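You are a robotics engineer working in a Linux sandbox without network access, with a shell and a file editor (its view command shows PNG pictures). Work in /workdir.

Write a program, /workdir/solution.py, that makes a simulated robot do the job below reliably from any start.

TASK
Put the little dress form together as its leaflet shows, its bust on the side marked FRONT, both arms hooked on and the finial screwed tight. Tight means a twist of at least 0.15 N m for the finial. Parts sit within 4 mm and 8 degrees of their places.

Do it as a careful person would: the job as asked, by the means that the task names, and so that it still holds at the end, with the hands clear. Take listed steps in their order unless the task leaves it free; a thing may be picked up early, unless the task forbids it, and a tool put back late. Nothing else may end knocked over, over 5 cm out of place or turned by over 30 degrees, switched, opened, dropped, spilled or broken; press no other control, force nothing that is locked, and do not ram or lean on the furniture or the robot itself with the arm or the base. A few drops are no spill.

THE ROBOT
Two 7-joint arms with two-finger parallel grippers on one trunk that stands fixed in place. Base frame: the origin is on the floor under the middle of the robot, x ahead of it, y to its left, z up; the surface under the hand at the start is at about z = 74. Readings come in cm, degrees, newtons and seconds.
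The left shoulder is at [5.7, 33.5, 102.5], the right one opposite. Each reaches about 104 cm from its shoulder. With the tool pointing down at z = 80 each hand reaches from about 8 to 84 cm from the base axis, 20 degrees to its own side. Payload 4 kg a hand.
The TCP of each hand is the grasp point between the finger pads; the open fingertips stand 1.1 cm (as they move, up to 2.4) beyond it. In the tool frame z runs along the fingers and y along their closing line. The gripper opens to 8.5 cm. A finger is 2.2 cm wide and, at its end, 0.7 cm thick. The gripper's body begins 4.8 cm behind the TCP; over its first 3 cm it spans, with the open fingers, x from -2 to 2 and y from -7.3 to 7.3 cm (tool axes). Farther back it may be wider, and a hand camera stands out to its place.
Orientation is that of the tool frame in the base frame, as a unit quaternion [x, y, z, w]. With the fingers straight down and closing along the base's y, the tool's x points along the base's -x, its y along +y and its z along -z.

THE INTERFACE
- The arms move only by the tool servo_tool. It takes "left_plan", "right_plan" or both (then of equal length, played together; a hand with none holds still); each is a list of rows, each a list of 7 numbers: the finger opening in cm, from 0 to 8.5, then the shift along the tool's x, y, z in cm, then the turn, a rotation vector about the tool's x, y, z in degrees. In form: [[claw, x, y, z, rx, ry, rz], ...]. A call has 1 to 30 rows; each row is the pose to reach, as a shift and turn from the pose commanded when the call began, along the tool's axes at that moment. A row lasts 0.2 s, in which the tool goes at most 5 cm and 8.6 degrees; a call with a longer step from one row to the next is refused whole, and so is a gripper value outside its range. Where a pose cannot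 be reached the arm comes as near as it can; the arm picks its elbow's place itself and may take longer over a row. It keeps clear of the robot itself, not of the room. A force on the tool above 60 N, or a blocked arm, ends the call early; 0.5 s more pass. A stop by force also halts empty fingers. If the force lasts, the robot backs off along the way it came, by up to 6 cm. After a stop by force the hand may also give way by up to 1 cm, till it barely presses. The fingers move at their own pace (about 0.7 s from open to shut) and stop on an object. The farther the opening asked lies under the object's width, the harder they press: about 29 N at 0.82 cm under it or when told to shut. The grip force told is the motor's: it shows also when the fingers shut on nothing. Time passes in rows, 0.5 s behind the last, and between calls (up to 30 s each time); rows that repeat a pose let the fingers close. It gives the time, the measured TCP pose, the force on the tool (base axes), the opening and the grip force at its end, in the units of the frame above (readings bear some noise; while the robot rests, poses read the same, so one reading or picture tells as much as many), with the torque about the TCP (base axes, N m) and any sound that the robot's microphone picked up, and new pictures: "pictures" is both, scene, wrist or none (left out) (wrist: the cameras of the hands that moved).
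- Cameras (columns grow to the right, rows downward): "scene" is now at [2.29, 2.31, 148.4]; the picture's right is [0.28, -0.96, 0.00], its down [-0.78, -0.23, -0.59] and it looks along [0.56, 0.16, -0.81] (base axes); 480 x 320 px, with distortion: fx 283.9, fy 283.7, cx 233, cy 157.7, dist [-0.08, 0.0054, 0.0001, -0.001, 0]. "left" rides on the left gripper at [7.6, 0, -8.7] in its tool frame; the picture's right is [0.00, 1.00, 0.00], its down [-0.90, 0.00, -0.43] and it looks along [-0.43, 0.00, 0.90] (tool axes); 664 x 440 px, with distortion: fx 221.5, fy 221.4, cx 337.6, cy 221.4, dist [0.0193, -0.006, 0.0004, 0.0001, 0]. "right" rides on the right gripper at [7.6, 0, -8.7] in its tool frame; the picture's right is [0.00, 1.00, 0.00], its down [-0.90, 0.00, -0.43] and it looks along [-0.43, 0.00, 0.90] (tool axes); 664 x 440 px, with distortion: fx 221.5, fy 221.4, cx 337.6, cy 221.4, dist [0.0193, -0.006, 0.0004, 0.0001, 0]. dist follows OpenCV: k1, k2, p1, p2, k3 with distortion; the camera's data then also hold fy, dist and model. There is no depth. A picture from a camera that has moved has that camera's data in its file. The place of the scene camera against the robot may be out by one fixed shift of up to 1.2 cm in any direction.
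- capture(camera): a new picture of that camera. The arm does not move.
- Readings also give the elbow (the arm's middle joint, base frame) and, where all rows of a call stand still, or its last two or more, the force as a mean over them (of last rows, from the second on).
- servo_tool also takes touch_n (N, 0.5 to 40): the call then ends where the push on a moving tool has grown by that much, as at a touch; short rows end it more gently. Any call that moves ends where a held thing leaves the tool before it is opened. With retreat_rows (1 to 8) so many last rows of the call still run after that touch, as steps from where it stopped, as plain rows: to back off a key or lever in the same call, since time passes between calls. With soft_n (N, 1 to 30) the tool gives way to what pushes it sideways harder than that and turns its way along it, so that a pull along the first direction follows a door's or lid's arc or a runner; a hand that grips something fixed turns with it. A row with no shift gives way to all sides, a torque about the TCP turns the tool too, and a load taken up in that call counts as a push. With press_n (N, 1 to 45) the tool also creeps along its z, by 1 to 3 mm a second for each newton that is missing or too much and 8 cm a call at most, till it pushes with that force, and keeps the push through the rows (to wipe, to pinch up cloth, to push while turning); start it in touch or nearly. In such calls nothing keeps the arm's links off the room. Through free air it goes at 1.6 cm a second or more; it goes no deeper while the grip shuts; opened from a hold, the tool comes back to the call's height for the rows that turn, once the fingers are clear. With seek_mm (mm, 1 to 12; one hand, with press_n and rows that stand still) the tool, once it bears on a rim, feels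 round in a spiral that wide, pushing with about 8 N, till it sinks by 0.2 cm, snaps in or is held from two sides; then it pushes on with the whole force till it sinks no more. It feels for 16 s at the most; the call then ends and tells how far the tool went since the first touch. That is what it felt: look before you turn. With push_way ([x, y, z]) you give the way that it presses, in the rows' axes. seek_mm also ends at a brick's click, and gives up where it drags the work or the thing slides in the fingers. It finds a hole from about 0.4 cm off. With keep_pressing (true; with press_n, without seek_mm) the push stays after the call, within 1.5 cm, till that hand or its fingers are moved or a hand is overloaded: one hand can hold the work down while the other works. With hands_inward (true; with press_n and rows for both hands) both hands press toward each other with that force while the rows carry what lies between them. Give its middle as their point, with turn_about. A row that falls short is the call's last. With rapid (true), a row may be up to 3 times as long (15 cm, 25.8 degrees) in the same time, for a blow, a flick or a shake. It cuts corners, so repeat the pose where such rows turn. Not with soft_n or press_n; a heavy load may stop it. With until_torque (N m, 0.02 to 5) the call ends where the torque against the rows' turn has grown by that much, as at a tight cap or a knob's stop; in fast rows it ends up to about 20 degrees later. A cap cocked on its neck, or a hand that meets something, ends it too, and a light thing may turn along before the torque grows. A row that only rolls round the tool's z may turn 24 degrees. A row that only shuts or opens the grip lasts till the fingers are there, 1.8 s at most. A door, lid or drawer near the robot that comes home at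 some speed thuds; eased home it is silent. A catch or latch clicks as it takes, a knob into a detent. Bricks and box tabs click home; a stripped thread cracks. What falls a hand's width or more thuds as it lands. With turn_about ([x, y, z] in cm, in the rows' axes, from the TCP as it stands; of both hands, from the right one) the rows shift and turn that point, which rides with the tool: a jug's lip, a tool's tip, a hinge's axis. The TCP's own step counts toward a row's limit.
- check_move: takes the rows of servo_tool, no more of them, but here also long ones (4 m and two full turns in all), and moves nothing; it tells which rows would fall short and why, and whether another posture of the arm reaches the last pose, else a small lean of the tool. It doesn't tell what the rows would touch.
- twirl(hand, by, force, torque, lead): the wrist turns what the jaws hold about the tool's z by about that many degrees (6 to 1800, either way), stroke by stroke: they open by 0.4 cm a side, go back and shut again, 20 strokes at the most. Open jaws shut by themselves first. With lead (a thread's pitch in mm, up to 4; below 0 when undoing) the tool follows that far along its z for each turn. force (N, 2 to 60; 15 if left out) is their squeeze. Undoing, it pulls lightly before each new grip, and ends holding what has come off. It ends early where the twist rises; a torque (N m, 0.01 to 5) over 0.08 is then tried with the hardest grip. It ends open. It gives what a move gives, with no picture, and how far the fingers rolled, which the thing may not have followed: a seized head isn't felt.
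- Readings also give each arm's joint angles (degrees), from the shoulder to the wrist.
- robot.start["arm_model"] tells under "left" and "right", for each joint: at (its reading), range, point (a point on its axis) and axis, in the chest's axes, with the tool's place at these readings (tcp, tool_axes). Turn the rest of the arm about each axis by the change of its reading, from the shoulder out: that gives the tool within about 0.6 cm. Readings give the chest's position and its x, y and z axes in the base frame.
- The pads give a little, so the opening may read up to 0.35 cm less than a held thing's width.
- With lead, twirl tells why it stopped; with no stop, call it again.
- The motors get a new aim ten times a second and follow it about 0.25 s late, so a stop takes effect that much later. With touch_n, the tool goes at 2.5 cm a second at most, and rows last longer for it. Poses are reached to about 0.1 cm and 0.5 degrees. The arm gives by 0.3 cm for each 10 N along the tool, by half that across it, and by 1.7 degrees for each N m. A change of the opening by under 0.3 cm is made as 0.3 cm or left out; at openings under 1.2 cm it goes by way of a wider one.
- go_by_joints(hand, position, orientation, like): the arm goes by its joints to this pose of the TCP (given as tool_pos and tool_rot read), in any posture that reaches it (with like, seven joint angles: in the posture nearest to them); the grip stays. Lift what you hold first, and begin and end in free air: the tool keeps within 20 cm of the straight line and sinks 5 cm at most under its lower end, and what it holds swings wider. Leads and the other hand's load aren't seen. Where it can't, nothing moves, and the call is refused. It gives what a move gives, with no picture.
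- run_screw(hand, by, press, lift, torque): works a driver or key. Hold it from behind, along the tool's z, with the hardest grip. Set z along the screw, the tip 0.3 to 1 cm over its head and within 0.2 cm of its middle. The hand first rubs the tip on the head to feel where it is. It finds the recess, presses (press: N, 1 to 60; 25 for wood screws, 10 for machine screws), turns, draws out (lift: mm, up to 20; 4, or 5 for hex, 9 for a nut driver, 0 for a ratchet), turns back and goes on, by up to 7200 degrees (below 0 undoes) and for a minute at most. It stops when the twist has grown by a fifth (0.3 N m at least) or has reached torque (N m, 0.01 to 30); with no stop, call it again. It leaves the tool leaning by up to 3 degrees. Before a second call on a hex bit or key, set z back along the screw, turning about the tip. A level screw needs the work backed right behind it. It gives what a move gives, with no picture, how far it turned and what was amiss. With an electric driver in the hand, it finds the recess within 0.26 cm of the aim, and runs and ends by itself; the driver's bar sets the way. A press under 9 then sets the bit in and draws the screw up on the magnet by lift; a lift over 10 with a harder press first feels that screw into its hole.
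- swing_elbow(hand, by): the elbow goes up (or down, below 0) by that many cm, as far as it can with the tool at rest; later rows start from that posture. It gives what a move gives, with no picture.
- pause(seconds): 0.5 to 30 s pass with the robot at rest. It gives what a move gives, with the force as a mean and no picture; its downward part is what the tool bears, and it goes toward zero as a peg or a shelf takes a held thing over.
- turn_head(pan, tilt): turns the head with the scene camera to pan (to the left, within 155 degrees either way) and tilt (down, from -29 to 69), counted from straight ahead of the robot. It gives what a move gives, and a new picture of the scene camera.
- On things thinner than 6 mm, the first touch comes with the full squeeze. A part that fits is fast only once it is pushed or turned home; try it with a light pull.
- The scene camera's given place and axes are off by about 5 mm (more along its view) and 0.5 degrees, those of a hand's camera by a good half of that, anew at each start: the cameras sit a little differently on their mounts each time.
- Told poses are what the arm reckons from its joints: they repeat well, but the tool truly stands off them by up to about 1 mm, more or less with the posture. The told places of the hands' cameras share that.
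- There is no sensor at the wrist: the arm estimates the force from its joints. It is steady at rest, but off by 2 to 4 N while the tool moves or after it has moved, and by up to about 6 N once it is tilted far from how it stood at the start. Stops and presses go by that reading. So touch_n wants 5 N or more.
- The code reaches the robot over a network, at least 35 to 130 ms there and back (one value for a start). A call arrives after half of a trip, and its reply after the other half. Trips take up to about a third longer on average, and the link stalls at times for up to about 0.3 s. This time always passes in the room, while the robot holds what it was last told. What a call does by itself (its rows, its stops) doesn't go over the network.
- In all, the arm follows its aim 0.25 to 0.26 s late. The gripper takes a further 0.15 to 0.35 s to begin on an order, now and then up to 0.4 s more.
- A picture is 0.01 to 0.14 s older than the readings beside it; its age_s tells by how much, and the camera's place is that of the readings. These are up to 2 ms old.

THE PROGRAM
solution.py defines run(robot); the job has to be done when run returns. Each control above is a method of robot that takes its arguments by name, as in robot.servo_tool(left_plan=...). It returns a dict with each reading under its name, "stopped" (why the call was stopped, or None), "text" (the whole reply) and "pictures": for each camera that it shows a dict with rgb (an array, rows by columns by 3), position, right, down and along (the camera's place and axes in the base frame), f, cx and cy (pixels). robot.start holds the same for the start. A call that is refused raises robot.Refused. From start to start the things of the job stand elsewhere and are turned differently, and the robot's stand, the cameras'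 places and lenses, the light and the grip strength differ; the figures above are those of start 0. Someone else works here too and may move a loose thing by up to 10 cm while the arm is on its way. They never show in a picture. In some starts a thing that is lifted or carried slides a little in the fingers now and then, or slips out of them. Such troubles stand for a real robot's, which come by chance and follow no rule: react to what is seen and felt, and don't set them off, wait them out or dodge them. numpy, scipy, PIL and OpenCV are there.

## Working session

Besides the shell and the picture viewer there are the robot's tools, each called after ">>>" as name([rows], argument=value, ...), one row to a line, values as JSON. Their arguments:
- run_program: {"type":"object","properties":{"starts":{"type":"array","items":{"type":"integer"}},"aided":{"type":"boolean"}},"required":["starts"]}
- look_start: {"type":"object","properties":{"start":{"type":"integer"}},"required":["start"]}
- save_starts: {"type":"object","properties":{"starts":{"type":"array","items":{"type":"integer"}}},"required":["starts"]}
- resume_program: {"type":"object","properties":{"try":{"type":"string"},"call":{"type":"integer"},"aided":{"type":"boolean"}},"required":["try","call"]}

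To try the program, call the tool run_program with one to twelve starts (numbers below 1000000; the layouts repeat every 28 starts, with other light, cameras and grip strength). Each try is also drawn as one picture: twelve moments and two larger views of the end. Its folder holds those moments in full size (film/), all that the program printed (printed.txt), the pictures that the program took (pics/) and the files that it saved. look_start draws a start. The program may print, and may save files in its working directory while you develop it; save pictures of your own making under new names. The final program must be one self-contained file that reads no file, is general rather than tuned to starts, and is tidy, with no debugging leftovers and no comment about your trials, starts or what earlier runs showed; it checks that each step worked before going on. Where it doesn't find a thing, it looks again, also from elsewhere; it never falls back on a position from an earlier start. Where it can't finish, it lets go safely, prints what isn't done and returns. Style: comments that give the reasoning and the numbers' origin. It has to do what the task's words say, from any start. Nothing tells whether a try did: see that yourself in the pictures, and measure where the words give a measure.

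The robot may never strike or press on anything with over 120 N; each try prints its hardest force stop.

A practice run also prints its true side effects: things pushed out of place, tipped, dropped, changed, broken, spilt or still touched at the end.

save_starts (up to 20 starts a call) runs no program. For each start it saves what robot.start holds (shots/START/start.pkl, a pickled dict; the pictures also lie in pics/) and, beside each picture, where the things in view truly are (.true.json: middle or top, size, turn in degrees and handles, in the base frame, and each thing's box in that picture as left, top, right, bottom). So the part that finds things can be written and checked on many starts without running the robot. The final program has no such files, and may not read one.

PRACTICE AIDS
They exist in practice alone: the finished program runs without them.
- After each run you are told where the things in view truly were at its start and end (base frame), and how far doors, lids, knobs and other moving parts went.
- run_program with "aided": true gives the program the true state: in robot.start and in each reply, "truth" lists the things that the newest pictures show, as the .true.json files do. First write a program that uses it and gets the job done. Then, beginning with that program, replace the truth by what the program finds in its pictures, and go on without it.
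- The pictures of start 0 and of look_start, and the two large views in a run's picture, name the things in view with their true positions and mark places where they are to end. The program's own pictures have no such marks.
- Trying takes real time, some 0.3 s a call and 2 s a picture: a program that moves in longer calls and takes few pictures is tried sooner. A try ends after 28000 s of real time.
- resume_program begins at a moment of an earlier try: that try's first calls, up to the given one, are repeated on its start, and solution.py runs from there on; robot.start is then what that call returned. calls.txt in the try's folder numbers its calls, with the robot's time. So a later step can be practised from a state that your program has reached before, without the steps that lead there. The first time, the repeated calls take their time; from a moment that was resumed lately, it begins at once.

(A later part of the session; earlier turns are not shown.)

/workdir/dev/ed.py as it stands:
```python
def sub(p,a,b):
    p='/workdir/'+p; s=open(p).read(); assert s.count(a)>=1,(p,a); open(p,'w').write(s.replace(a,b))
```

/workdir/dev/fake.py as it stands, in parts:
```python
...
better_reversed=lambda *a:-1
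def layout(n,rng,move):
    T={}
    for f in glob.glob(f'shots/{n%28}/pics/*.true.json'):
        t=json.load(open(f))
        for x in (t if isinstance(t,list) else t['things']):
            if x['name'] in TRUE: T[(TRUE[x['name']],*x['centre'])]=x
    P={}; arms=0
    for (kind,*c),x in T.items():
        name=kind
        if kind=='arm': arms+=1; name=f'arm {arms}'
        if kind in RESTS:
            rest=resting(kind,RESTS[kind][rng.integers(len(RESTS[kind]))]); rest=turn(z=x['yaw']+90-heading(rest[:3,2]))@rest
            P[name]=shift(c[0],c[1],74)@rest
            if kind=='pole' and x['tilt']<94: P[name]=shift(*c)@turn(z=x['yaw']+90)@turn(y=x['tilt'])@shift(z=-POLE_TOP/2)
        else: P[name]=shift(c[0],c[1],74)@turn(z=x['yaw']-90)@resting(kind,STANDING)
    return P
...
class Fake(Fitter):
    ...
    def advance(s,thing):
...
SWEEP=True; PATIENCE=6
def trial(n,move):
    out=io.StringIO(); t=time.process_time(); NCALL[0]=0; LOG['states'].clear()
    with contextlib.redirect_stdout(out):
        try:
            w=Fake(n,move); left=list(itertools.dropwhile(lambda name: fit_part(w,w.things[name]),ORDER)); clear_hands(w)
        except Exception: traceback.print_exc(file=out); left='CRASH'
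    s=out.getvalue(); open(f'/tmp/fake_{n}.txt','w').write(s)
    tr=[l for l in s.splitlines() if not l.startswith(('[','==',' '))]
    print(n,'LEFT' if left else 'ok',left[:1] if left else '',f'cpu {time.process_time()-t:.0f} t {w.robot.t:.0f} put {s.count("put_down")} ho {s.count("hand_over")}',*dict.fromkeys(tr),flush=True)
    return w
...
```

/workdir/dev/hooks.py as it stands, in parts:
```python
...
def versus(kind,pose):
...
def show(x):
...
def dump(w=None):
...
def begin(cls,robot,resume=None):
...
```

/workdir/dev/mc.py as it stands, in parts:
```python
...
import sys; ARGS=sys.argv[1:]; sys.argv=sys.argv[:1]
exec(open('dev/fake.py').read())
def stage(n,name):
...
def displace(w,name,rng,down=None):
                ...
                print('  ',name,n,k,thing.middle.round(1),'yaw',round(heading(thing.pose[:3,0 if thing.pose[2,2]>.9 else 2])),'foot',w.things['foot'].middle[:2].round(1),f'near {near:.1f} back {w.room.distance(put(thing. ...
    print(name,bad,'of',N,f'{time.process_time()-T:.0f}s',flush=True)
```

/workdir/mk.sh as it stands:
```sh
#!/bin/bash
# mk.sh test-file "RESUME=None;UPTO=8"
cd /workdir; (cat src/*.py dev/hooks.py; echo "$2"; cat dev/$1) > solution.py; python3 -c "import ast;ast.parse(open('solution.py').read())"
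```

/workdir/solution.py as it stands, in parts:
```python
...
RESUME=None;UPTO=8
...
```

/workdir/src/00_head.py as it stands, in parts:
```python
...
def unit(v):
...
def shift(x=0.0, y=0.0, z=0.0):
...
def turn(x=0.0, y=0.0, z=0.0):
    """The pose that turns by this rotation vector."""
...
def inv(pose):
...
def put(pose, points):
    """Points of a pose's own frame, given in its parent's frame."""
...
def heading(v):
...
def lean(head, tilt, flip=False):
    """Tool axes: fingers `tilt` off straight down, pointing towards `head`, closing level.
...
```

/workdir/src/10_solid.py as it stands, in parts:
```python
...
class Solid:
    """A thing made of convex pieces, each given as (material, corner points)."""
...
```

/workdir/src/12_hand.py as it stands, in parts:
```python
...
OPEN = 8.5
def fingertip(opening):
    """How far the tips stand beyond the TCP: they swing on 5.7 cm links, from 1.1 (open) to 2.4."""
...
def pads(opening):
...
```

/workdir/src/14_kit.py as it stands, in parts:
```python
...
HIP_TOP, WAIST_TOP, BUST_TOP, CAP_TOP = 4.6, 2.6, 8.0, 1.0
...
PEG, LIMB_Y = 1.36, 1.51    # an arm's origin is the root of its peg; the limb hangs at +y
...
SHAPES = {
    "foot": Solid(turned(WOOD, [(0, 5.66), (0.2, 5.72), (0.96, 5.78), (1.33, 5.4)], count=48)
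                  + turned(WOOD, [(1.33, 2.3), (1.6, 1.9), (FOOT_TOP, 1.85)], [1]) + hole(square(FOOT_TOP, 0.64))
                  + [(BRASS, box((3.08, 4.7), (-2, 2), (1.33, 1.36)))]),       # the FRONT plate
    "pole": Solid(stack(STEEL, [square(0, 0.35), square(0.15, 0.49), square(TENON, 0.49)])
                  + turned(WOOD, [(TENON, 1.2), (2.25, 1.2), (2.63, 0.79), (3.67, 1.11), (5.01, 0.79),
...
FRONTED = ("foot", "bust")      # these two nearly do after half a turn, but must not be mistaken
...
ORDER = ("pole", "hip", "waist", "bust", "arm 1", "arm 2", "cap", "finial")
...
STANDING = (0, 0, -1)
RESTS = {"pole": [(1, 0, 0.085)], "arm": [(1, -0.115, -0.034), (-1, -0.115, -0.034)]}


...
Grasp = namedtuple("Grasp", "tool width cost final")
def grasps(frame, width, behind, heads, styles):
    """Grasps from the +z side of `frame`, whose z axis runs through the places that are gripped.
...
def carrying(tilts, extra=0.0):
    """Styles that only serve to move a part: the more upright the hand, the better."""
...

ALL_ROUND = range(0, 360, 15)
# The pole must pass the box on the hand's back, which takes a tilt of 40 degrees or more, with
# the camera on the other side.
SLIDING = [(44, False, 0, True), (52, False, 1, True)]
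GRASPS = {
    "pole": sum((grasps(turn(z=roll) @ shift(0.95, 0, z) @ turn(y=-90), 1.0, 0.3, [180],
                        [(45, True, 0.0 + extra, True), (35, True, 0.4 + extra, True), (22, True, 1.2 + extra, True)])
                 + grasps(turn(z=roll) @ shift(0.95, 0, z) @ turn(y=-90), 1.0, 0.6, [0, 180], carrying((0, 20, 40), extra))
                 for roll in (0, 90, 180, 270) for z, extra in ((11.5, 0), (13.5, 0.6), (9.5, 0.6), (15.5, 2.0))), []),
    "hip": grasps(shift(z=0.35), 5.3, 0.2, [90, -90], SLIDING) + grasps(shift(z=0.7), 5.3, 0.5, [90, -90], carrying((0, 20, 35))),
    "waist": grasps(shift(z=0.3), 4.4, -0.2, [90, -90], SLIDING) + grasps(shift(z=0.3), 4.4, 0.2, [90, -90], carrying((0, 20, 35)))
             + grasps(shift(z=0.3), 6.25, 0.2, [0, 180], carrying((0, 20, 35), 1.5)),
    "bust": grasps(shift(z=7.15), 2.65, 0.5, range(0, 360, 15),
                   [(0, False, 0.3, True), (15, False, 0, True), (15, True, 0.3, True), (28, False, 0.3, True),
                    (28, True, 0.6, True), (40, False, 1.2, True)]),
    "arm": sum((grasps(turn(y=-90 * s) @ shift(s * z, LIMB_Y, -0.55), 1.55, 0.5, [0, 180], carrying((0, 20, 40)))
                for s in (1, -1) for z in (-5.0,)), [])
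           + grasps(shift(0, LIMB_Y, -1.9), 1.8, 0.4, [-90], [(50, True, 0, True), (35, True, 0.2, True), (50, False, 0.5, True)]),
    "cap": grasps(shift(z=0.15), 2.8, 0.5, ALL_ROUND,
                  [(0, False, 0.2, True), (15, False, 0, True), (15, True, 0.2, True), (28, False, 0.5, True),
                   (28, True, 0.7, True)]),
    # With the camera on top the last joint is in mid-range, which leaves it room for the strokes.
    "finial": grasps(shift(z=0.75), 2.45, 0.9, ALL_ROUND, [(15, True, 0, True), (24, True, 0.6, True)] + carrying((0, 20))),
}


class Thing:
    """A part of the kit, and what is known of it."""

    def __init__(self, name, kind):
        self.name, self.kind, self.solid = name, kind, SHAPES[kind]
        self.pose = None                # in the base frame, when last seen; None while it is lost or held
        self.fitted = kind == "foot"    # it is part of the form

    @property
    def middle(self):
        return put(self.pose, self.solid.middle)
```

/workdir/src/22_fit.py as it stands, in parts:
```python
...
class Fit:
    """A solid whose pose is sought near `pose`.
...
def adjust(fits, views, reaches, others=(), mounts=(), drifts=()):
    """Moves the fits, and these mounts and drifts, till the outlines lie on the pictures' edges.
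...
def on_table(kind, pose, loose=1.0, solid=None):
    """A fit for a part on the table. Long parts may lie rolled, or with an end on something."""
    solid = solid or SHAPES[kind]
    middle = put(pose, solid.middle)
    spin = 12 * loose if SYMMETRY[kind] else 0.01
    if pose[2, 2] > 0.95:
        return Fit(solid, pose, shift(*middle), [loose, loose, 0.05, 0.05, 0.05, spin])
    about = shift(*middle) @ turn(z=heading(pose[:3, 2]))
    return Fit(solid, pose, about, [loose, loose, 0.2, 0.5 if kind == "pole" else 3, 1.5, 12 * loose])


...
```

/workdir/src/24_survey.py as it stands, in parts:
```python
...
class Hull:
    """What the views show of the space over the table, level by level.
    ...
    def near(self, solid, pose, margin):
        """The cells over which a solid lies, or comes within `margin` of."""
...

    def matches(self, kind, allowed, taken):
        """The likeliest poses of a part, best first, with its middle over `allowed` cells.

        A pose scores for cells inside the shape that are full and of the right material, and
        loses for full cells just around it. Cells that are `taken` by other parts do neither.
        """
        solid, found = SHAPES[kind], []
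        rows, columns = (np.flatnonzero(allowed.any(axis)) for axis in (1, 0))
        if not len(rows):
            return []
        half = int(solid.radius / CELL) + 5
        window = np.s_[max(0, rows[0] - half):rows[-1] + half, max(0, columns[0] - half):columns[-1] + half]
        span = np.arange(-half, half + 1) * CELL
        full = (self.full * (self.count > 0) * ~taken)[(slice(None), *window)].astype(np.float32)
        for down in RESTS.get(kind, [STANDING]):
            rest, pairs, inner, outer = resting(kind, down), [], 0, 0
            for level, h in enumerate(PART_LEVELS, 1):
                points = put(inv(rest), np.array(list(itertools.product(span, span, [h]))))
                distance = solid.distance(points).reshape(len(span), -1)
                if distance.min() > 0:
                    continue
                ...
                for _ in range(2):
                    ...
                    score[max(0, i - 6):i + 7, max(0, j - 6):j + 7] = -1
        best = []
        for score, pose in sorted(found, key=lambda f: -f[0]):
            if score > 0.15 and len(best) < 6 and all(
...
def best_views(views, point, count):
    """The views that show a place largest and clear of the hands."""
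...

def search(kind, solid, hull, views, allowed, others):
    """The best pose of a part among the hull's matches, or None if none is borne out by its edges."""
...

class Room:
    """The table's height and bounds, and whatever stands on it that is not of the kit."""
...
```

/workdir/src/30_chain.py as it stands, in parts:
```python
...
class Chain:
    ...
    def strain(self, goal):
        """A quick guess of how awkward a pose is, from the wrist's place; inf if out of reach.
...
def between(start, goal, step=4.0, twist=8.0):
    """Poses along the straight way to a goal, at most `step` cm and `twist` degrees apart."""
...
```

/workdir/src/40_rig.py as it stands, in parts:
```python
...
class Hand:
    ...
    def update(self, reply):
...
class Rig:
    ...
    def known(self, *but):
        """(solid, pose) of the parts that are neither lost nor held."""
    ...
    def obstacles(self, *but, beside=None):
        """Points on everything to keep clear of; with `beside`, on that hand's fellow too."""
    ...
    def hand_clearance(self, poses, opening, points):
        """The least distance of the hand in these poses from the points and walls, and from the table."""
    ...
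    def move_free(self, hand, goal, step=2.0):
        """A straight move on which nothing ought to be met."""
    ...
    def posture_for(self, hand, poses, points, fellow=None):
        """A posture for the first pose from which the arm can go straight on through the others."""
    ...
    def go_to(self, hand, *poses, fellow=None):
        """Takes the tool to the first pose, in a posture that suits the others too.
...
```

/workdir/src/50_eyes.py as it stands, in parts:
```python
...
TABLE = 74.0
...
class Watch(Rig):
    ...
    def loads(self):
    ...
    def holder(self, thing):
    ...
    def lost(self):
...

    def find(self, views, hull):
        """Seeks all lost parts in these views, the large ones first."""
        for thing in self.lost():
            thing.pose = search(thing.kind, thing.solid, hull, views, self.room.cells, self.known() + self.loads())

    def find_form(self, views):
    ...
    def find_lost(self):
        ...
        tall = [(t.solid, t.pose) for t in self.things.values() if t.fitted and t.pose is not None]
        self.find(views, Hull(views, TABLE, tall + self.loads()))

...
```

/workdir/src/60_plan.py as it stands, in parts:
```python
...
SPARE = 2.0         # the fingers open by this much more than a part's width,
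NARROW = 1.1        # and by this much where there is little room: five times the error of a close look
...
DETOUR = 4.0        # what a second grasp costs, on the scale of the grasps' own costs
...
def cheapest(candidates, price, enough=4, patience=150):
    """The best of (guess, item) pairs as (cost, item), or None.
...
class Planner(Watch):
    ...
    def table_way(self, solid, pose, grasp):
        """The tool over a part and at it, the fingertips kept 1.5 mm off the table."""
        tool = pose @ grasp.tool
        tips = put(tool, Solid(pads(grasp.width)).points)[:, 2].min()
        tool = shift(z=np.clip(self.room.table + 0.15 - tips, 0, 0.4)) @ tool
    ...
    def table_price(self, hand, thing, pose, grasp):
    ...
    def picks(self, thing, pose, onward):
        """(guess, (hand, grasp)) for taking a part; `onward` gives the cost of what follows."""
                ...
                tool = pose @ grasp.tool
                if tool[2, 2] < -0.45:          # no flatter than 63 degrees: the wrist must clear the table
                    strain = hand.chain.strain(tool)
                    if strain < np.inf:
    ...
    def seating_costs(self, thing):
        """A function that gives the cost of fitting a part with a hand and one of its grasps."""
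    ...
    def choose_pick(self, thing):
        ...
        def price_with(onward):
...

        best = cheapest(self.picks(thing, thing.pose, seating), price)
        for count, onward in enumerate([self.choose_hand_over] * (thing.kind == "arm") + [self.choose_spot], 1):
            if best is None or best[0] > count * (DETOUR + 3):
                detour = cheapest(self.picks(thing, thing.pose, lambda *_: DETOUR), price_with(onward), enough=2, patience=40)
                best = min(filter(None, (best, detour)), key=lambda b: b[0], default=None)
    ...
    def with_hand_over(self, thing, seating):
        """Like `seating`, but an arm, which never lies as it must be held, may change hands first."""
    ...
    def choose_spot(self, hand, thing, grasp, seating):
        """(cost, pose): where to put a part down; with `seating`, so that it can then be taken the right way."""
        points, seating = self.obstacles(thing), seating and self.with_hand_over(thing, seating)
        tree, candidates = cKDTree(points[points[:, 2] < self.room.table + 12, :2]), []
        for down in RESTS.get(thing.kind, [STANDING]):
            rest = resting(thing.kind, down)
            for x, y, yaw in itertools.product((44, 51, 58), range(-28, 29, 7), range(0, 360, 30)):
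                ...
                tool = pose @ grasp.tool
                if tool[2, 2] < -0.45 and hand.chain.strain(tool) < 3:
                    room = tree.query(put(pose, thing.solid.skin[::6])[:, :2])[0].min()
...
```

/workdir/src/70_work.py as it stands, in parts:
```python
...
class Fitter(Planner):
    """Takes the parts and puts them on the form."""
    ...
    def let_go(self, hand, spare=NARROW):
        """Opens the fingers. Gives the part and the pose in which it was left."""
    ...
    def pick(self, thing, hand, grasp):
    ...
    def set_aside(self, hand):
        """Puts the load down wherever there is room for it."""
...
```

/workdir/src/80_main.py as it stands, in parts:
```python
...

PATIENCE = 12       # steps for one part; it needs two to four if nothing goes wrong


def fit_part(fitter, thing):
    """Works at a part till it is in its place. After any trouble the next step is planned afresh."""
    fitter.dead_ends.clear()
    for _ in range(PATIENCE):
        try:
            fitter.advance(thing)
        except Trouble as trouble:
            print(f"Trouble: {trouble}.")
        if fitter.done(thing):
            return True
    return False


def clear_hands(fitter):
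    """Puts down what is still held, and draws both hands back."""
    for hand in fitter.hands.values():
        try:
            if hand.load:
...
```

```bash
cd /workdir && python3 - <<'EOF'
exec(open('dev/ed.py').read())
K='src/14_kit.py'
sub(K,'''RESTS = {"pole": [(1, 0, 0.085)], "arm": [(1, -0.115, -0.034), (-1, -0.115, -0.034)]}
''','''RESTS = {kind: [STANDING] for kind in SHAPES}
RESTS.update(pole=[(1, 0, 0.085)], arm=[(1, -0.115, -0.034), (-1, -0.115, -0.034)])
# After a fall it may also lie like this: here its shape's centre of mass is lower than in any pose nearby.
FALLEN = {"hip": [(1, 0, 0.11), (0, 0, 1)], "waist": [(1, 0, 0)], "finial": [(1, 0, -0.27)], "arm": [(0, -1, -0.15)],
          "bust": [(-1, 0, 0.17), (1, 0, 0.36), (1, 0, -0.37)]}
FLATTEST = 0.45     # the cosine of 63 degrees: a flatter hand would bring the wrist down onto the table
''')
sub(K,'''ALL_ROUND = range(0, 360, 15)
''','''def pinches(frame, width, cost, tilts=range(40, 141, 20)):
    """Grasps across the y axis of `frame` from all round it, the fingertips 6 mm past that axis.

    They serve to stand a fallen part up, or to get at one in a tight spot.
    """
    return [Grasp(frame @ lean(head, tilt, flip) @ shift(z=0.6 - fingertip(width)), width, cost, False)
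            for head in (0, 180) for tilt in tilts for flip in (False, True)]


def can_rest(kind, grasp):
    """Whether a part that is held like this can be put down the right way up."""
    return any(unit(down) @ grasp.tool[:3, 2] > FLATTEST for down in RESTS[kind])


ALL_ROUND = range(0, 360, 15)
''')
s=open(K).read()
a=s.index('GRASPS = {'); b=s.index('class Thing')
s=s[:a]+'''GRASPS = {
    # The pole lies on a flat of its shaft. A hand that leans sideways rolls it, and reaches farther.
    "pole": [grasp for roll in (0, 90, 180, 270) for z, extra in ((11.5, 0), (13.5, 0.6), (9.5, 0.6), (15.5, 2))
             for frame in [turn(z=roll) @ shift(0.95, 0, z) @ turn(y=-90)]
             for grasp in grasps(frame, 1.0, 0.6, [0, 180], carrying((0, 20, 40), extra)) + grasps(
                 frame, 1.0, 0.3, [180], [(tilt, True, cost + extra, True) for tilt, cost in ((45, 0), (35, 0.4), (22, 1.2))])]
            + [grasp for roll in (0, 90, 180, 270) for bank in (-22, 22) for z in (8.5, 11.5)
               for grasp in pinches(turn(z=roll + bank) @ shift(z=z), 1.0, 5, [90])],
    "hip": grasps(shift(z=0.35), 5.3, 0.2, [90, -90], SLIDING) + grasps(shift(z=0.7), 5.3, 0.5, [90, -90], carrying((0, 20, 35)))
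           + pinches(shift(z=3.6), 7.9, 4, range(0, 121, 20)),      # lengthwise, only its narrower top fits the jaws
    "waist": grasps(shift(z=0.3), 4.4, -0.2, [90, -90], SLIDING) + grasps(shift(z=0.3), 4.4, 0.2, [90, -90], carrying((0, 20, 35)))
             + grasps(shift(z=0.3), 6.25, 0.2, [0, 180], carrying((0, 20, 35), 1.5)) + pinches(shift(z=1.4), 6.25, 3),
    "bust": grasps(shift(z=7.15), 2.65, 0.5, ALL_ROUND,
                   [(0, False, 0.3, True), (15, False, 0, True), (15, True, 0.3, True), (28, False, 0.3, True),
                    (28, True, 0.6, True), (40, False, 1.2, True)]) + pinches(shift(z=1.7), 6.85, 2, (48, 60, 80, 100, 120, 140)),
    # An arm is lifted by its limb, and hooked on by its shoulder.
    "arm": [grasp for s in (1, -1) for z, width, extra in ((-5, 1.55, 0), (-3, 1.65, 3), (-7, 1.35, 3))
            for grasp in grasps(turn(y=-90 * s) @ shift(s * z, LIMB_Y, -0.55), width, 0.5, [0, 180], carrying((0, 20, 40), extra))]
           + grasps(shift(0, LIMB_Y, -1.9), 1.8, 0.4, [-90], [(50, True, 0, True), (35, True, 0.2, True), (50, False, 0.5, True)])
           + [grasp for roll in (-45, 45, 90) for grasp in pinches(shift(0, LIMB_Y, -5) @ turn(z=roll), 1.55, 3, (70, 90, 110))],
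    "cap": grasps(shift(z=0.15), 2.8, 0.5, ALL_ROUND,
                  [(0, False, 0.2, True), (15, False, 0, True), (15, True, 0.2, True), (28, False, 0.5, True),
                   (28, True, 0.7, True)]),
    # With the camera on top the last joint is in mid-range, which leaves it room for the strokes.
    "finial": grasps(shift(z=0.75), 2.45, 0.9, ALL_ROUND, [(15, True, 0, True), (24, True, 0.6, True)] + carrying((0, 20, 40)))
              + pinches(shift(z=1.6), 2.45, 1.5, range(35, 116, 20)),
}


'''+s[b:]
open(K,'w').write(s)

S='src/24_survey.py'
sub(S,'def matches(self, kind, allowed, taken):','def matches(self, kind, down, allowed, taken):')
sub(S,'"""The likeliest poses of a part, best first, with its middle over `allowed` cells.','"""The likeliest poses of a part that rests one way up, with its middle over `allowed` cells.')
s=open(S).read()
a=s.index("        for down in RESTS.get(kind, [STANDING]):\n"); b=s.index("        best = []\n")
body=s[a:b].split('\n')[1:]
s=s[:a]+'\n'.join(l[4:] if l.startswith('    ') else l for l in body)+s[b:]
a=s.index("def search("); b=s.index("class Room")
s=s[:a]+'''def search(kind, solid, hull, views, allowed, others, fallen=()):
    """The best pose of a part among the hull's matches, or None if none is borne out by its edges.

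    It is sought in its usual rests, and in the less likely ones `fallen`.
    """
    taken = np.zeros_like(allowed)
    for other in others:
        taken |= hull.near(*other, 0.3)
    best, best_score = None, 0
    matches = [(score, pose, 0.04 * (down in fallen)) for down in (*RESTS[kind], *fallen)
               for score, pose in hull.matches(kind, down, allowed & ~taken, taken)]
    for score, pose, doubt in matches:
        fit = on_table(kind, pose, solid=solid)
        seeing = best_views(views, put(pose, fit.solid.middle), 3)
        if seeing and score > 0.6 * max(match[0] for match in matches):
            adjust([fit], seeing, (6, 4, 3, 2), others)
            if fit.support > 0.45 and fit.support + 0.5 * score - doubt > best_score:
                best, best_score = fit.pose, fit.support + 0.5 * score - doubt
    if best is not None and kind in FRONTED and best[2, 2] > 0.95 and better_reversed(solid, best, views, others) > 0:
        return best @ turn(z=180)
    return best


'''+s[b:]
open(S,'w').write(s)
F='src/22_fit.py'
sub(F,'''    if pose[2, 2] > 0.95:
''','''    if abs(pose[2, 2]) > 0.95:
''')
sub(F,'''    return Fit(solid, pose, about, [loose, loose, 0.2, 0.5 if kind == "pole" else 3, 1.5, 12 * loose])''',
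'''    roll, pitch = {"pole": (0.5, 1.5), "arm": (3, 1.5), "finial": (0.01, 3)}.get(kind, (3, 4))
    return Fit(solid, pose, about, [loose, loose, 0.2, roll, pitch, 12 * loose])''')
E='src/50_eyes.py'
sub(E,'''    def find(self, views, hull):
        """Seeks all lost parts in these views, the large ones first."""
        for thing in self.lost():
            thing.pose = search(thing.kind, thing.solid, hull, views, self.room.cells, self.known() + self.loads())
''','''    def find(self, views, hull, may_have_fallen=False):
        """Seeks all lost parts in these views, the large ones first."""
        for thing in self.lost():
            thing.pose = search(thing.kind, thing.solid, hull, views, self.room.cells, self.known() + self.loads(),
                                FALLEN.get(thing.kind, ()) if may_have_fallen else ())
''')
sub(E,"self.find(views, Hull(views, TABLE, tall + self.loads()))","self.find(views, Hull(views, TABLE, tall + self.loads()), may_have_fallen=True)")
P='src/60_plan.py'
sub(P,'''                if tool[2, 2] < -0.45:          # no flatter than 63 degrees: the wrist must clear the table
''','''                if tool[2, 2] < -FLATTEST:
''')
sub(P,'''        best = cheapest(self.picks(thing, thing.pose, seating), price)
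''','''        def detours(_, index):
            return DETOUR * (1 if can_rest(thing.kind, GRASPS[thing.kind][index]) else 3)

        best = cheapest(self.picks(thing, thing.pose, seating), price)
''')
sub(P,"self.picks(thing, thing.pose, lambda *_: DETOUR), price_with(onward), enough=2, patience=40)","self.picks(thing, thing.pose, detours), price_with(onward), enough=2, patience=120)")
sub(P,'''        points, seating = self.obstacles(thing), seating and self.with_hand_over(thing, seating)
        tree, candidates = cKDTree(points[points[:, 2] < self.room.table + 12, :2]), []
        for down in RESTS.get(thing.kind, [STANDING]):
''','''        points, seating, downs = self.obstacles(thing), seating and self.with_hand_over(thing, seating), RESTS[thing.kind]
        if not can_rest(thing.kind, grasp):     # a fallen part is first laid so that it can be stood up
            downs = FALLEN.get(thing.kind, ())
            seating = seating and (lambda _, index: 0 if can_rest(thing.kind, GRASPS[thing.kind][index]) else np.inf)
        tree, candidates = cKDTree(points[points[:, 2] < self.room.table + 12, :2]), []
        for down in downs:
''')
sub(P,"if tool[2, 2] < -0.45 and hand.chain.strain(tool) < 3:","if tool[2, 2] < -FLATTEST and hand.chain.strain(tool) < 3:")
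sub('dev/fake.py',"if kind in RESTS:","if kind in ('pole','arm'):")
EOF
sed -n 40,85p src/24_survey.py
(timeout 560 python3 dev/mc.py "range(28)" "hip,arm 2" > /tmp/mc1.txt 2>&1 &) ; timeout 560 python3 dev/mc.py "range(28)" "finial,pole" > /tmp/mc2.txt 2>&1; sleep 20; cat /tmp/mc1.txt /tmp/mc2.txt
```

```text
        return ndimage.distance_transform_edt(mask) * CELL <= margin

    def matches(self, kind, down, allowed, taken):
        """The likeliest poses of a part that rests one way up, with its middle over `allowed` cells.

        A pose scores for cells inside the shape that are full and of the right material, and
        loses for full cells just around it. Cells that are `taken` by other parts do neither.
        """
        solid, found = SHAPES[kind], []
        rows, columns = (np.flatnonzero(allowed.any(axis)) for axis in (1, 0))
        if not len(rows):
            return []
        half = int(solid.radius / CELL) + 5
        window = np.s_[max(0, rows[0] - half):rows[-1] + half, max(0, columns[0] - half):columns[-1] + half]
        span = np.arange(-half, half + 1) * CELL
        full = (self.full * (self.count > 0) * ~taken)[(slice(None), *window)].astype(np.float32)
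        rest, pairs, inner, outer = resting(kind, down), [], 0, 0
        for level, h in enumerate(PART_LEVELS, 1):
            points = put(inv(rest), np.array(list(itertools.product(span, span, [h]))))
            distance = solid.distance(points).reshape(len(span), -1)
            if distance.min() > 0:
                continue
            for material in set(solid.materials) - {DARK}:
                inside = solid.distance(points, material=material).reshape(distance.shape) <= 0.05
                if inside.any():
                    pairs.append((full[level] * (0.3 + 0.7 * self.looks[material, level][window]), inside, True))
                    inner += inside.sum()
            around = (ndimage.distance_transform_edt(distance > 0.05) * CELL - 1.0) ** 2 < 0.25
            pairs.append((full[level], around, False))
            outer += around.sum()
        period = 360 if down != STANDING else SYMMETRY[kind] or 1
        for yaw in np.arange(0, period, 4 if kind == "pole" else 12):
            spin = cv2.getRotationMatrix2D((half, half), float(yaw), 1.0)
            score = sum(cv2.filter2D(image.astype(np.float32), -1,
                                     cv2.warpAffine(mask.astype(np.float32), spin, mask.shape), borderType=0)
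                        / (inner if inside else -1.6 * outer) for image, mask, inside in pairs)
            score = np.where(allowed[window], score, -1)
            for _ in range(2):
                i, j = np.unravel_index(score.argmax(), score.shape)
                place = self.places[0][window][i, j]
                found.append((float(score[i, j]), shift(*place) @ turn(z=yaw) @ rest))
                score[max(0, i - 6):i + 7, max(0, j - 6):j + 7] = -1
        best = []
        for score, pose in sorted(found, key=lambda f: -f[0]):
            if score > 0.15 and len(best) < 6 and all(
                    np.linalg.norm(put(pose, solid.middle) - put(p, solid.middle)) > 2 or gap(pose, p)[1] > 40
hip 0 of 84 41s
   arm 2 16 2 [ 61.8 -28.1  74.8] yaw -171 foot [68.5  0. ] near 1.1 back 27.0
arm 2 1 of 84 68s
finial 0 of 84 43s
pole 0 of 84 64s
```

```bash
cd /workdir && python3 - <<'EOF'
exec(open('dev/ed.py').read())
sub('src/14_kit.py',"+ [grasp for roll in (-45, 45, 90) for grasp in pinches(shift(0, LIMB_Y, -5) @ turn(z=roll), 1.55, 3, (70, 90, 110))],","+ pinches(shift(0, LIMB_Y, -5) @ turn(z=90), 1.55, 3, (60, 80, 100, 120)),")
sub('src/60_plan.py',"tips = put(tool, Solid(pads(grasp.width)).points)[:, 2].min()","tips = min(put(tool, pad)[:, 2].min() for _, pad in pads(grasp.width) + pads(min(OPEN, grasp.width + SPARE)))")
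EOF
cat > dev/mc2.py <<'EOF'
# fallen parts, whole recovery in the fake robot: python3 dev/mc2.py "seeds" name down
import sys; A2=sys.argv[1:]; sys.argv=sys.argv[:1]
exec(open('dev/mc.py').read())
PATIENCE=10; SWEEP=False
for name,down in eval(A2[1]):
    bad=0; N=0; T=time.process_time(); puts=[]
    for n in eval(A2[0]):
        w=stage(n,name); thing=w.things[name]; rng=np.random.default_rng(n); thing.pose=displace(w,name,rng,down); N+=1; p=thing.pose
        out=io.StringIO(); w.tight=True
        with contextlib.redirect_stdout(out): ok=fit_part(w,thing)
        s=out.getvalue(); open(f'/tmp/mc2_{name}_{n}.txt','w').write(s); puts.append(s.count('put_down'))
        if not ok:
            bad+=1; print('  ',name,n,put(p,thing.solid.middle).round(1),'z head',round(heading(p[:3,2])),'foot',w.things['foot'].middle[:2].round(1),*dict.fromkeys(l for l in s.splitlines() if l.startswith('Trouble')),flush=True)
    print(name,down,bad,'of',N,'puts',puts,f'{time.process_time()-T:.0f}s',flush=True)
EOF
(timeout 570 python3 dev/mc2.py "range(14)" "[('bust',(-1,0,0.17)),('bust',(1,0,0.36)),('waist',(1,0,0))]" > /tmp/mc1.txt 2>&1 &) ; timeout 570 python3 dev/mc2.py "range(14)" "[('finial',(1,0,-0.27)),('hip',(1,0,0.11)),('arm 1',(0,-1,-0.15))]" > /tmp/mc2.txt 2>&1; cat /tmp/mc1.txt /tmp/mc2.txt
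```

```text
   bust 1 [ 62.9 -14.7  76.6] z head 52 foot [63.5  0. ]
   bust 8 [70.6  2.7 76.6] z head 115 foot [63.5 -5. ] Trouble: no way is found to take the bust.
   bust 13 [ 82.4 -30.6  76.6] z head -68 foot [ 68.5 -10. ] Trouble: no way is found to take the bust.
bust (-1, 0, 0.17) 3 of 14 puts [0, 5, 2, 1, 1, 1, 0, 1, 0, 0, 1, 0, 0, 0] 225s
finial (1, 0, -0.27) 0 of 14 puts [0, 0, 0, 1, 0, 1, 1, 0, 1, 1, 1, 2, 0, 1] 178s
   hip 1 [45.  12.  76.6] z head -28 foot [63.5  0. ] Trouble: no way is found to take the hip.
   hip 9 [77.8  1.  76.6] z head 37 foot [ 68.5 -10. ] Trouble: no way is found to take the hip.
   hip 12 [78.1 16.9 76.6] z head -97 foot [63.5  0. ] Trouble: no way is found to take the hip.
hip (1, 0, 0.11) 3 of 14 puts [1, 0, 1, 1, 1, 2, 1, 1, 1, 0, 1, 1, 0, 2] 77s
arm 1 (0, -1, -0.15) 0 of 14 puts [0, 0, 0, 0, 0, 0, 0, 0, 0, 0, 0, 0, 0, 0] 184s
```

```bash
cd /workdir && sleep 100; cat /tmp/mc1.txt; cut -c1-130 /tmp/mc2_bust_1.txt | grep -v "go_to\|park\|==" | head -20; cat > /tmp/d.py <<'EOF'
import sys; A3=sys.argv[1:]; sys.argv=sys.argv[:1]
exec(open('dev/mc.py').read())
from collections import Counter
for name,n,down in eval(A3[0]):
    w=stage(n,name); thing=w.things[name]; thing.pose=displace(w,name,np.random.default_rng(n),down); print('=====',name,n,thing.middle)
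    seating=w.seating_costs(thing); pts=w.obstacles(thing); k=0
    for guess,(hand,g) in sorted(w.picks(thing,thing.pose,lambda *a:0),key=lambda c:c[0]):
        poses=w.table_way(thing.solid,thing.pose,g); line=between(*poses,1.5)
        own=w.hand_clearance(line,g.width+NARROW,put(thing.pose,thing.solid.skin))[0]; room,h=w.hand_clearance(line,g.width+NARROW,pts); post=w.posture_for(hand,poses,pts) is not None
        ok=own>=0.15 and room>=0.2 and h>=0 and post; spot=ok and w.choose_spot(hand,thing,g,seating)
        k+=1
        if k<14: print(hand.name,show(poses[1]),show(g),f'guess {guess:.1f} own {own:.2f} room {room:.2f} h {h:.2f}',post,can_rest(thing.kind,g),spot and round(spot[0],1))
EOF
python3 /tmp/d.py "[('hip',1,(1,0,0.11)),('hip',12,(1,0,0.11)),('bust',8,(-1,0,0.17))]"
```

```text
   bust 1 [ 62.9 -14.7  76.6] z head 52 foot [63.5  0. ]
   bust 8 [70.6  2.7 76.6] z head 115 foot [63.5 -5. ] Trouble: no way is found to take the bust.
   bust 13 [ 82.4 -30.6  76.6] z head -68 foot [ 68.5 -10. ] Trouble: no way is found to take the bust.
bust (-1, 0, 0.17) 3 of 14 puts [0, 5, 2, 1, 1, 1, 0, 1, 0, 0, 1, 0, 0, 0] 225s
[558 t=11 cpu=278] pick bust right G(w6.85 c2.0 False)
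[567 t=29 cpu=280] put_down right <[51.  17.2 76.1] head 90 tilt 110 cam down>
[576 t=62 cpu=288] pick bust left G(w2.65 c0.0 True)
[585 t=80 cpu=293] put_down left <[51.  21.3 74. ] head 0 tilt 180 cam down>
[597 t=119 cpu=295] pick bust right G(w2.65 c0.3 True)
[607 t=140 cpu=296] insert right Seat(pole 0)
===== hip 1 [44.96 11.97 76.58]
left <[46.1 11.4 77.1] head -28 tilt 4 cam down> G(w7.9 c4.0 False) guess 4.0 own 0.31 room 0.01 h 2.06 True False False
left <[46.1 11.4 77.1] head -28 tilt 4 cam up> G(w7.9 c4.0 False) guess 4.0 own 0.31 room 0.01 h 2.06 True False False
right <[46.3 11.3 77.1] head 152 tilt 16 cam up> G(w7.9 c4.0 False) guess 4.0 own 0.31 room -0.10 h 1.87 True False False
right <[46.3 11.3 77.1] head 152 tilt 16 cam down> G(w7.9 c4.0 False) guess 4.0 own 0.31 room -0.10 h 1.87 True False False
right <[46.1 11.4 77.1] head -28 tilt 4 cam down> G(w7.9 c4.0 False) guess 4.0 own 0.31 room 0.01 h 2.06 True False False
right <[46.1 11.4 77.1] head -28 tilt 4 cam up> G(w7.9 c4.0 False) guess 4.0 own 0.31 room 0.01 h 2.06 True False False
right <[45.9 11.5 77.1] head -28 tilt 24 cam down> G(w7.9 c4.0 False) guess 4.0 own 0.25 room 0.10 h 1.77 True False False
right <[45.9 11.5 77.1] head -28 tilt 24 cam up> G(w7.9 c4.0 False) guess 4.0 own 0.25 room 0.10 h 1.77 True False False
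right <[46.5 11.2 77. ] head 152 tilt 36 cam up> G(w7.9 c4.0 False) guess 4.2 own 0.31 room -0.24 h 1.62 False True False
right <[46.5 11.2 77. ] head 152 tilt 36 cam down> G(w7.9 c4.0 False) guess 4.2 own 0.31 room -0.24 h 1.62 False True False
left <[46.3 11.3 77.1] head 152 tilt 16 cam up> G(w7.9 c4.0 False) guess 4.3 own 0.31 room -0.10 h 1.87 True False False
left <[46.3 11.3 77.1] head 152 tilt 16 cam down> G(w7.9 c4.0 False) guess 4.3 own 0.31 room -0.10 h 1.87 True False False
left <[45.9 11.5 77.1] head -28 tilt 24 cam down> G(w7.9 c4.0 False) guess 5.2 own 0.25 room 0.10 h 1.77 True False False
===== hip 12 [78.06 16.93 76.58]
===== bust 8 [70.6   2.66 76.56]
left <[67.9  7.7 76.7] head -54 tilt 61 cam up> G(w2.65 c1.2 True) guess 1.2 own 0.34 room 0.61 h 0.20 False True False
left <[68.2  7.9 76.5] head -65 tilt 60 cam up> G(w2.65 c1.2 True) guess 1.2 own 0.40 room -0.46 h 0.56 False True False
left <[68.5  8.  76.7] head -76 tilt 61 cam up> G(w2.65 c1.2 True) guess 1.2 own 0.34 room -1.27 h 0.20 False True False
left <[71.2  1.3 77.3] head -65 tilt 52 cam up> G(w6.85 c2.0 False) guess 2.0 own 0.29 room 0.46 h 1.79 True True None
left <[71.2  1.3 77.3] head -65 tilt 52 cam down> G(w6.85 c2.0 False) guess 2.0 own 0.29 room 0.13 h 1.59 True True False
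left <[71.3  1.2 77.5] head -65 tilt 40 cam up> G(w6.85 c2.0 False) guess 2.0 own 0.47 room 0.12 h 1.89 True True False
left <[71.3  1.2 77.5] head -65 tilt 40 cam down> G(w6.85 c2.0 False) guess 2.0 own 0.47 room 0.12 h 1.89 True True False
left <[71.4  0.9 77.7] head -65 tilt 20 cam up> G(w6.85 c2.0 False) guess 2.0 own 0.47 room -0.32 h 2.13 True False False
left <[71.4  0.9 77.7] head -65 tilt 20 cam down> G(w6.85 c2.0 False) guess 2.0 own 0.47 room -0.32 h 2.13 True False False
```

```bash
cd /workdir && pkill -f mc2.py; python3 - <<'EOF'
exec(open('dev/ed.py').read())
K='src/14_kit.py'
sub(K,"def pinches(frame, width, cost, tilts=range(40, 141, 20)):","def pinches(frame, width, cost, tilts=range(40, 141, 20), final=False):")
sub(K,"shift(z=0.6 - fingertip(width)), width, cost, False)","shift(z=0.6 - fingertip(width)), width, cost, final)")
sub(K,"(40, False, 1.2, True)]) + pinches(shift(z=1.7), 6.85, 2, (48, 60, 80, 100, 120, 140)),","(40, False, 1.2, True)])\n            + pinches(shift(z=8.35), 2.65, 3, (60, 80), final=True) + pinches(shift(z=8.35), 2.65, 4, (100,))\n            + pinches(shift(z=1.7), 6.85, 2, range(80, 141, 20)),")
sub(K,"only its narrower top fits the jaws\n".join(["+ pinches(shift(z=3.6), 7.9, 4, range(0, 121, 20)),      # lengthwise, ",""]),"+ pinches(shift(z=3.6), 7.9, 4, range(0, 121, 20))       # lengthwise, only its narrower top fits the jaws\n           + pinches(shift(z=HIP_TOP / 2) @ turn(x=90), HIP_TOP, 2, range(50, 131, 20)),\n")
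sub('dev/mc2.py',"mc2_{name}_{n}.txt","mc2_{name}{down[0]}_{n}.txt")
EOF
(timeout 570 python3 dev/mc2.py "range(14)" "[('bust',(-1,0,0.17)),('bust',(1,0,0.36))]" > /tmp/mc1.txt 2>&1 &) ; timeout 570 python3 dev/mc2.py "range(20)" "[('hip',(1,0,0.11)),('waist',(1,0,0))]" > /tmp/mc2.txt 2>&1; sleep 120; cat /tmp/mc1.txt /tmp/mc2.txt
```

```text
   bust 13 [ 82.4 -30.6  76.6] z head -68 foot [ 68.5 -10. ] Trouble: no way is found to take the bust.
bust (-1, 0, 0.17) 1 of 14 puts [0, 1, 1, 1, 1, 0, 0, 1, 0, 0, 0, 0, 0, 0] 71s
bust (1, 0, 0.36) 0 of 14 puts [2, 1, 2, 2, 1, 2, 2, 2, 2, 2, 1, 2, 1, 2] 285s
hip (1, 0, 0.11) 0 of 20 puts [1, 2, 1, 1, 1, 2, 1, 1, 1, 2, 1, 1, 2, 2, 1, 1, 1, 2, 2, 1] 148s
   waist 0 [64.5  9.9 76.2] z head -165 foot [63.5  0. ] Trouble: no way is found to take the waist.
   waist 12 [74.6  8.7 76.2] z head -112 foot [63.5  0. ] Trouble: no way is found to take the waist.
waist (1, 0, 0) 2 of 20 puts [0, 1, 2, 1, 2, 2, 1, 1, 1, 2, 1, 1, 0, 1, 1, 1, 1, 2, 1, 2] 137s
```

```bash
cd /workdir && python3 - <<'EOF'
exec(open('dev/ed.py').read())
sub('src/80_main.py','''PATIENCE = 12       # steps for one part; it needs two to four if nothing goes wrong
''','''PATIENCE = 20       # steps for one part; it needs two to four if nothing goes wrong
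''')
sub('src/80_main.py','''    fitter.dead_ends.clear()
    for _ in range(PATIENCE):
        try:
            fitter.advance(thing)
        except Trouble as trouble:
            print(f"Trouble: {trouble}.")
''','''    fitter.dead_ends.clear()
    failures = 0    # in a row, with the part in the hand
    for _ in range(PATIENCE):
        try:
            if failures == 3:       # it may sit otherwise than is thought: on the table it is seen afresh
                failures = 0
                fitter.set_aside(fitter.holder(thing))
            else:
                fitter.advance(thing)
        except Trouble as trouble:
            print(f"Trouble: {trouble}.")
            failures += 1
        if not fitter.holder(thing):
            failures = 0
''')
EOF
cat > dev/t_topple.py <<'EOF'
def topple(w,thing,down,rng):
    kind=thing.kind; opts=[(g+rng.uniform(0,3),o) for g,o in w.picks(thing,thing.pose,lambda *a:0) if unit(down)@o[1].tool[:3,2]>0.5]
    keep=RESTS[kind]
    def spot(hand,grasp):
        RESTS[kind]=[down]
        try: return w.choose_spot(hand,thing,grasp,None)
        finally: RESTS[kind]=keep
    best=cheapest(opts,lambda o:w.table_price(o[0],thing,thing.pose,o[1])+0 if w.table_price(o[0],thing,thing.pose,o[1])<np.inf and spot(*o) else np.inf,1,30)
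    if not best: print('no topple'); return
    hand,grasp=best[1]; w.pick(thing,hand,grasp); pose=spot(hand,Grasp(inv(hand.held),hand.width,0,False))[1]
    over,at=w.table_way(thing.solid,pose,Grasp(inv(hand.held),hand.width,0,False))
    w.go_to(hand,over,at); up=hand.aim; w.move_free(hand,shift(z=3)@at); w.let_go(hand,2.5); w.move_free(hand,up); print('TOPPLED',thing.name,down,'at',put(pose,thing.solid.middle))
_fl=Fitter.find_lost
def find_lost(self):
    lost=self.lost(); _fl(self)
    for t in lost: print('   FOUND',t.name,versus(t.kind,t.pose), '' if t.pose is None else -t.pose[2,:3])
Fitter.find_lost=find_lost
def run(robot):
    w=None
    try:
        w=begin(Fitter,robot,RESUME); rng=np.random.default_rng(int(1000*w.things['cap'].middle[0]))
        for name in ORDER:
            thing=w.things[name]
            if name in ('hip','bust','finial') or (name in ('waist','arm 1') and rng.random()<0.4):
                downs=FALLEN[thing.kind][:1 if name=='hip' else 2]
                try: topple(w,thing,downs[rng.integers(len(downs))],rng)
                except Trouble as t: print('Trouble while toppling',t)
            if name=='finial': w.tight=True
            if not fit_part(w,thing): print('LEFT',name); break
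        print('END t',w.time,'cpu',time.process_time()-T0)
    except Exception: traceback.print_exc(file=__import__('sys').stdout)
    finally: dump(w); print('\n'*0+'.'*2500)
EOF
./mk.sh t_topple.py "RESUME=None;UPTO=8"
```

```text
(no output)
```

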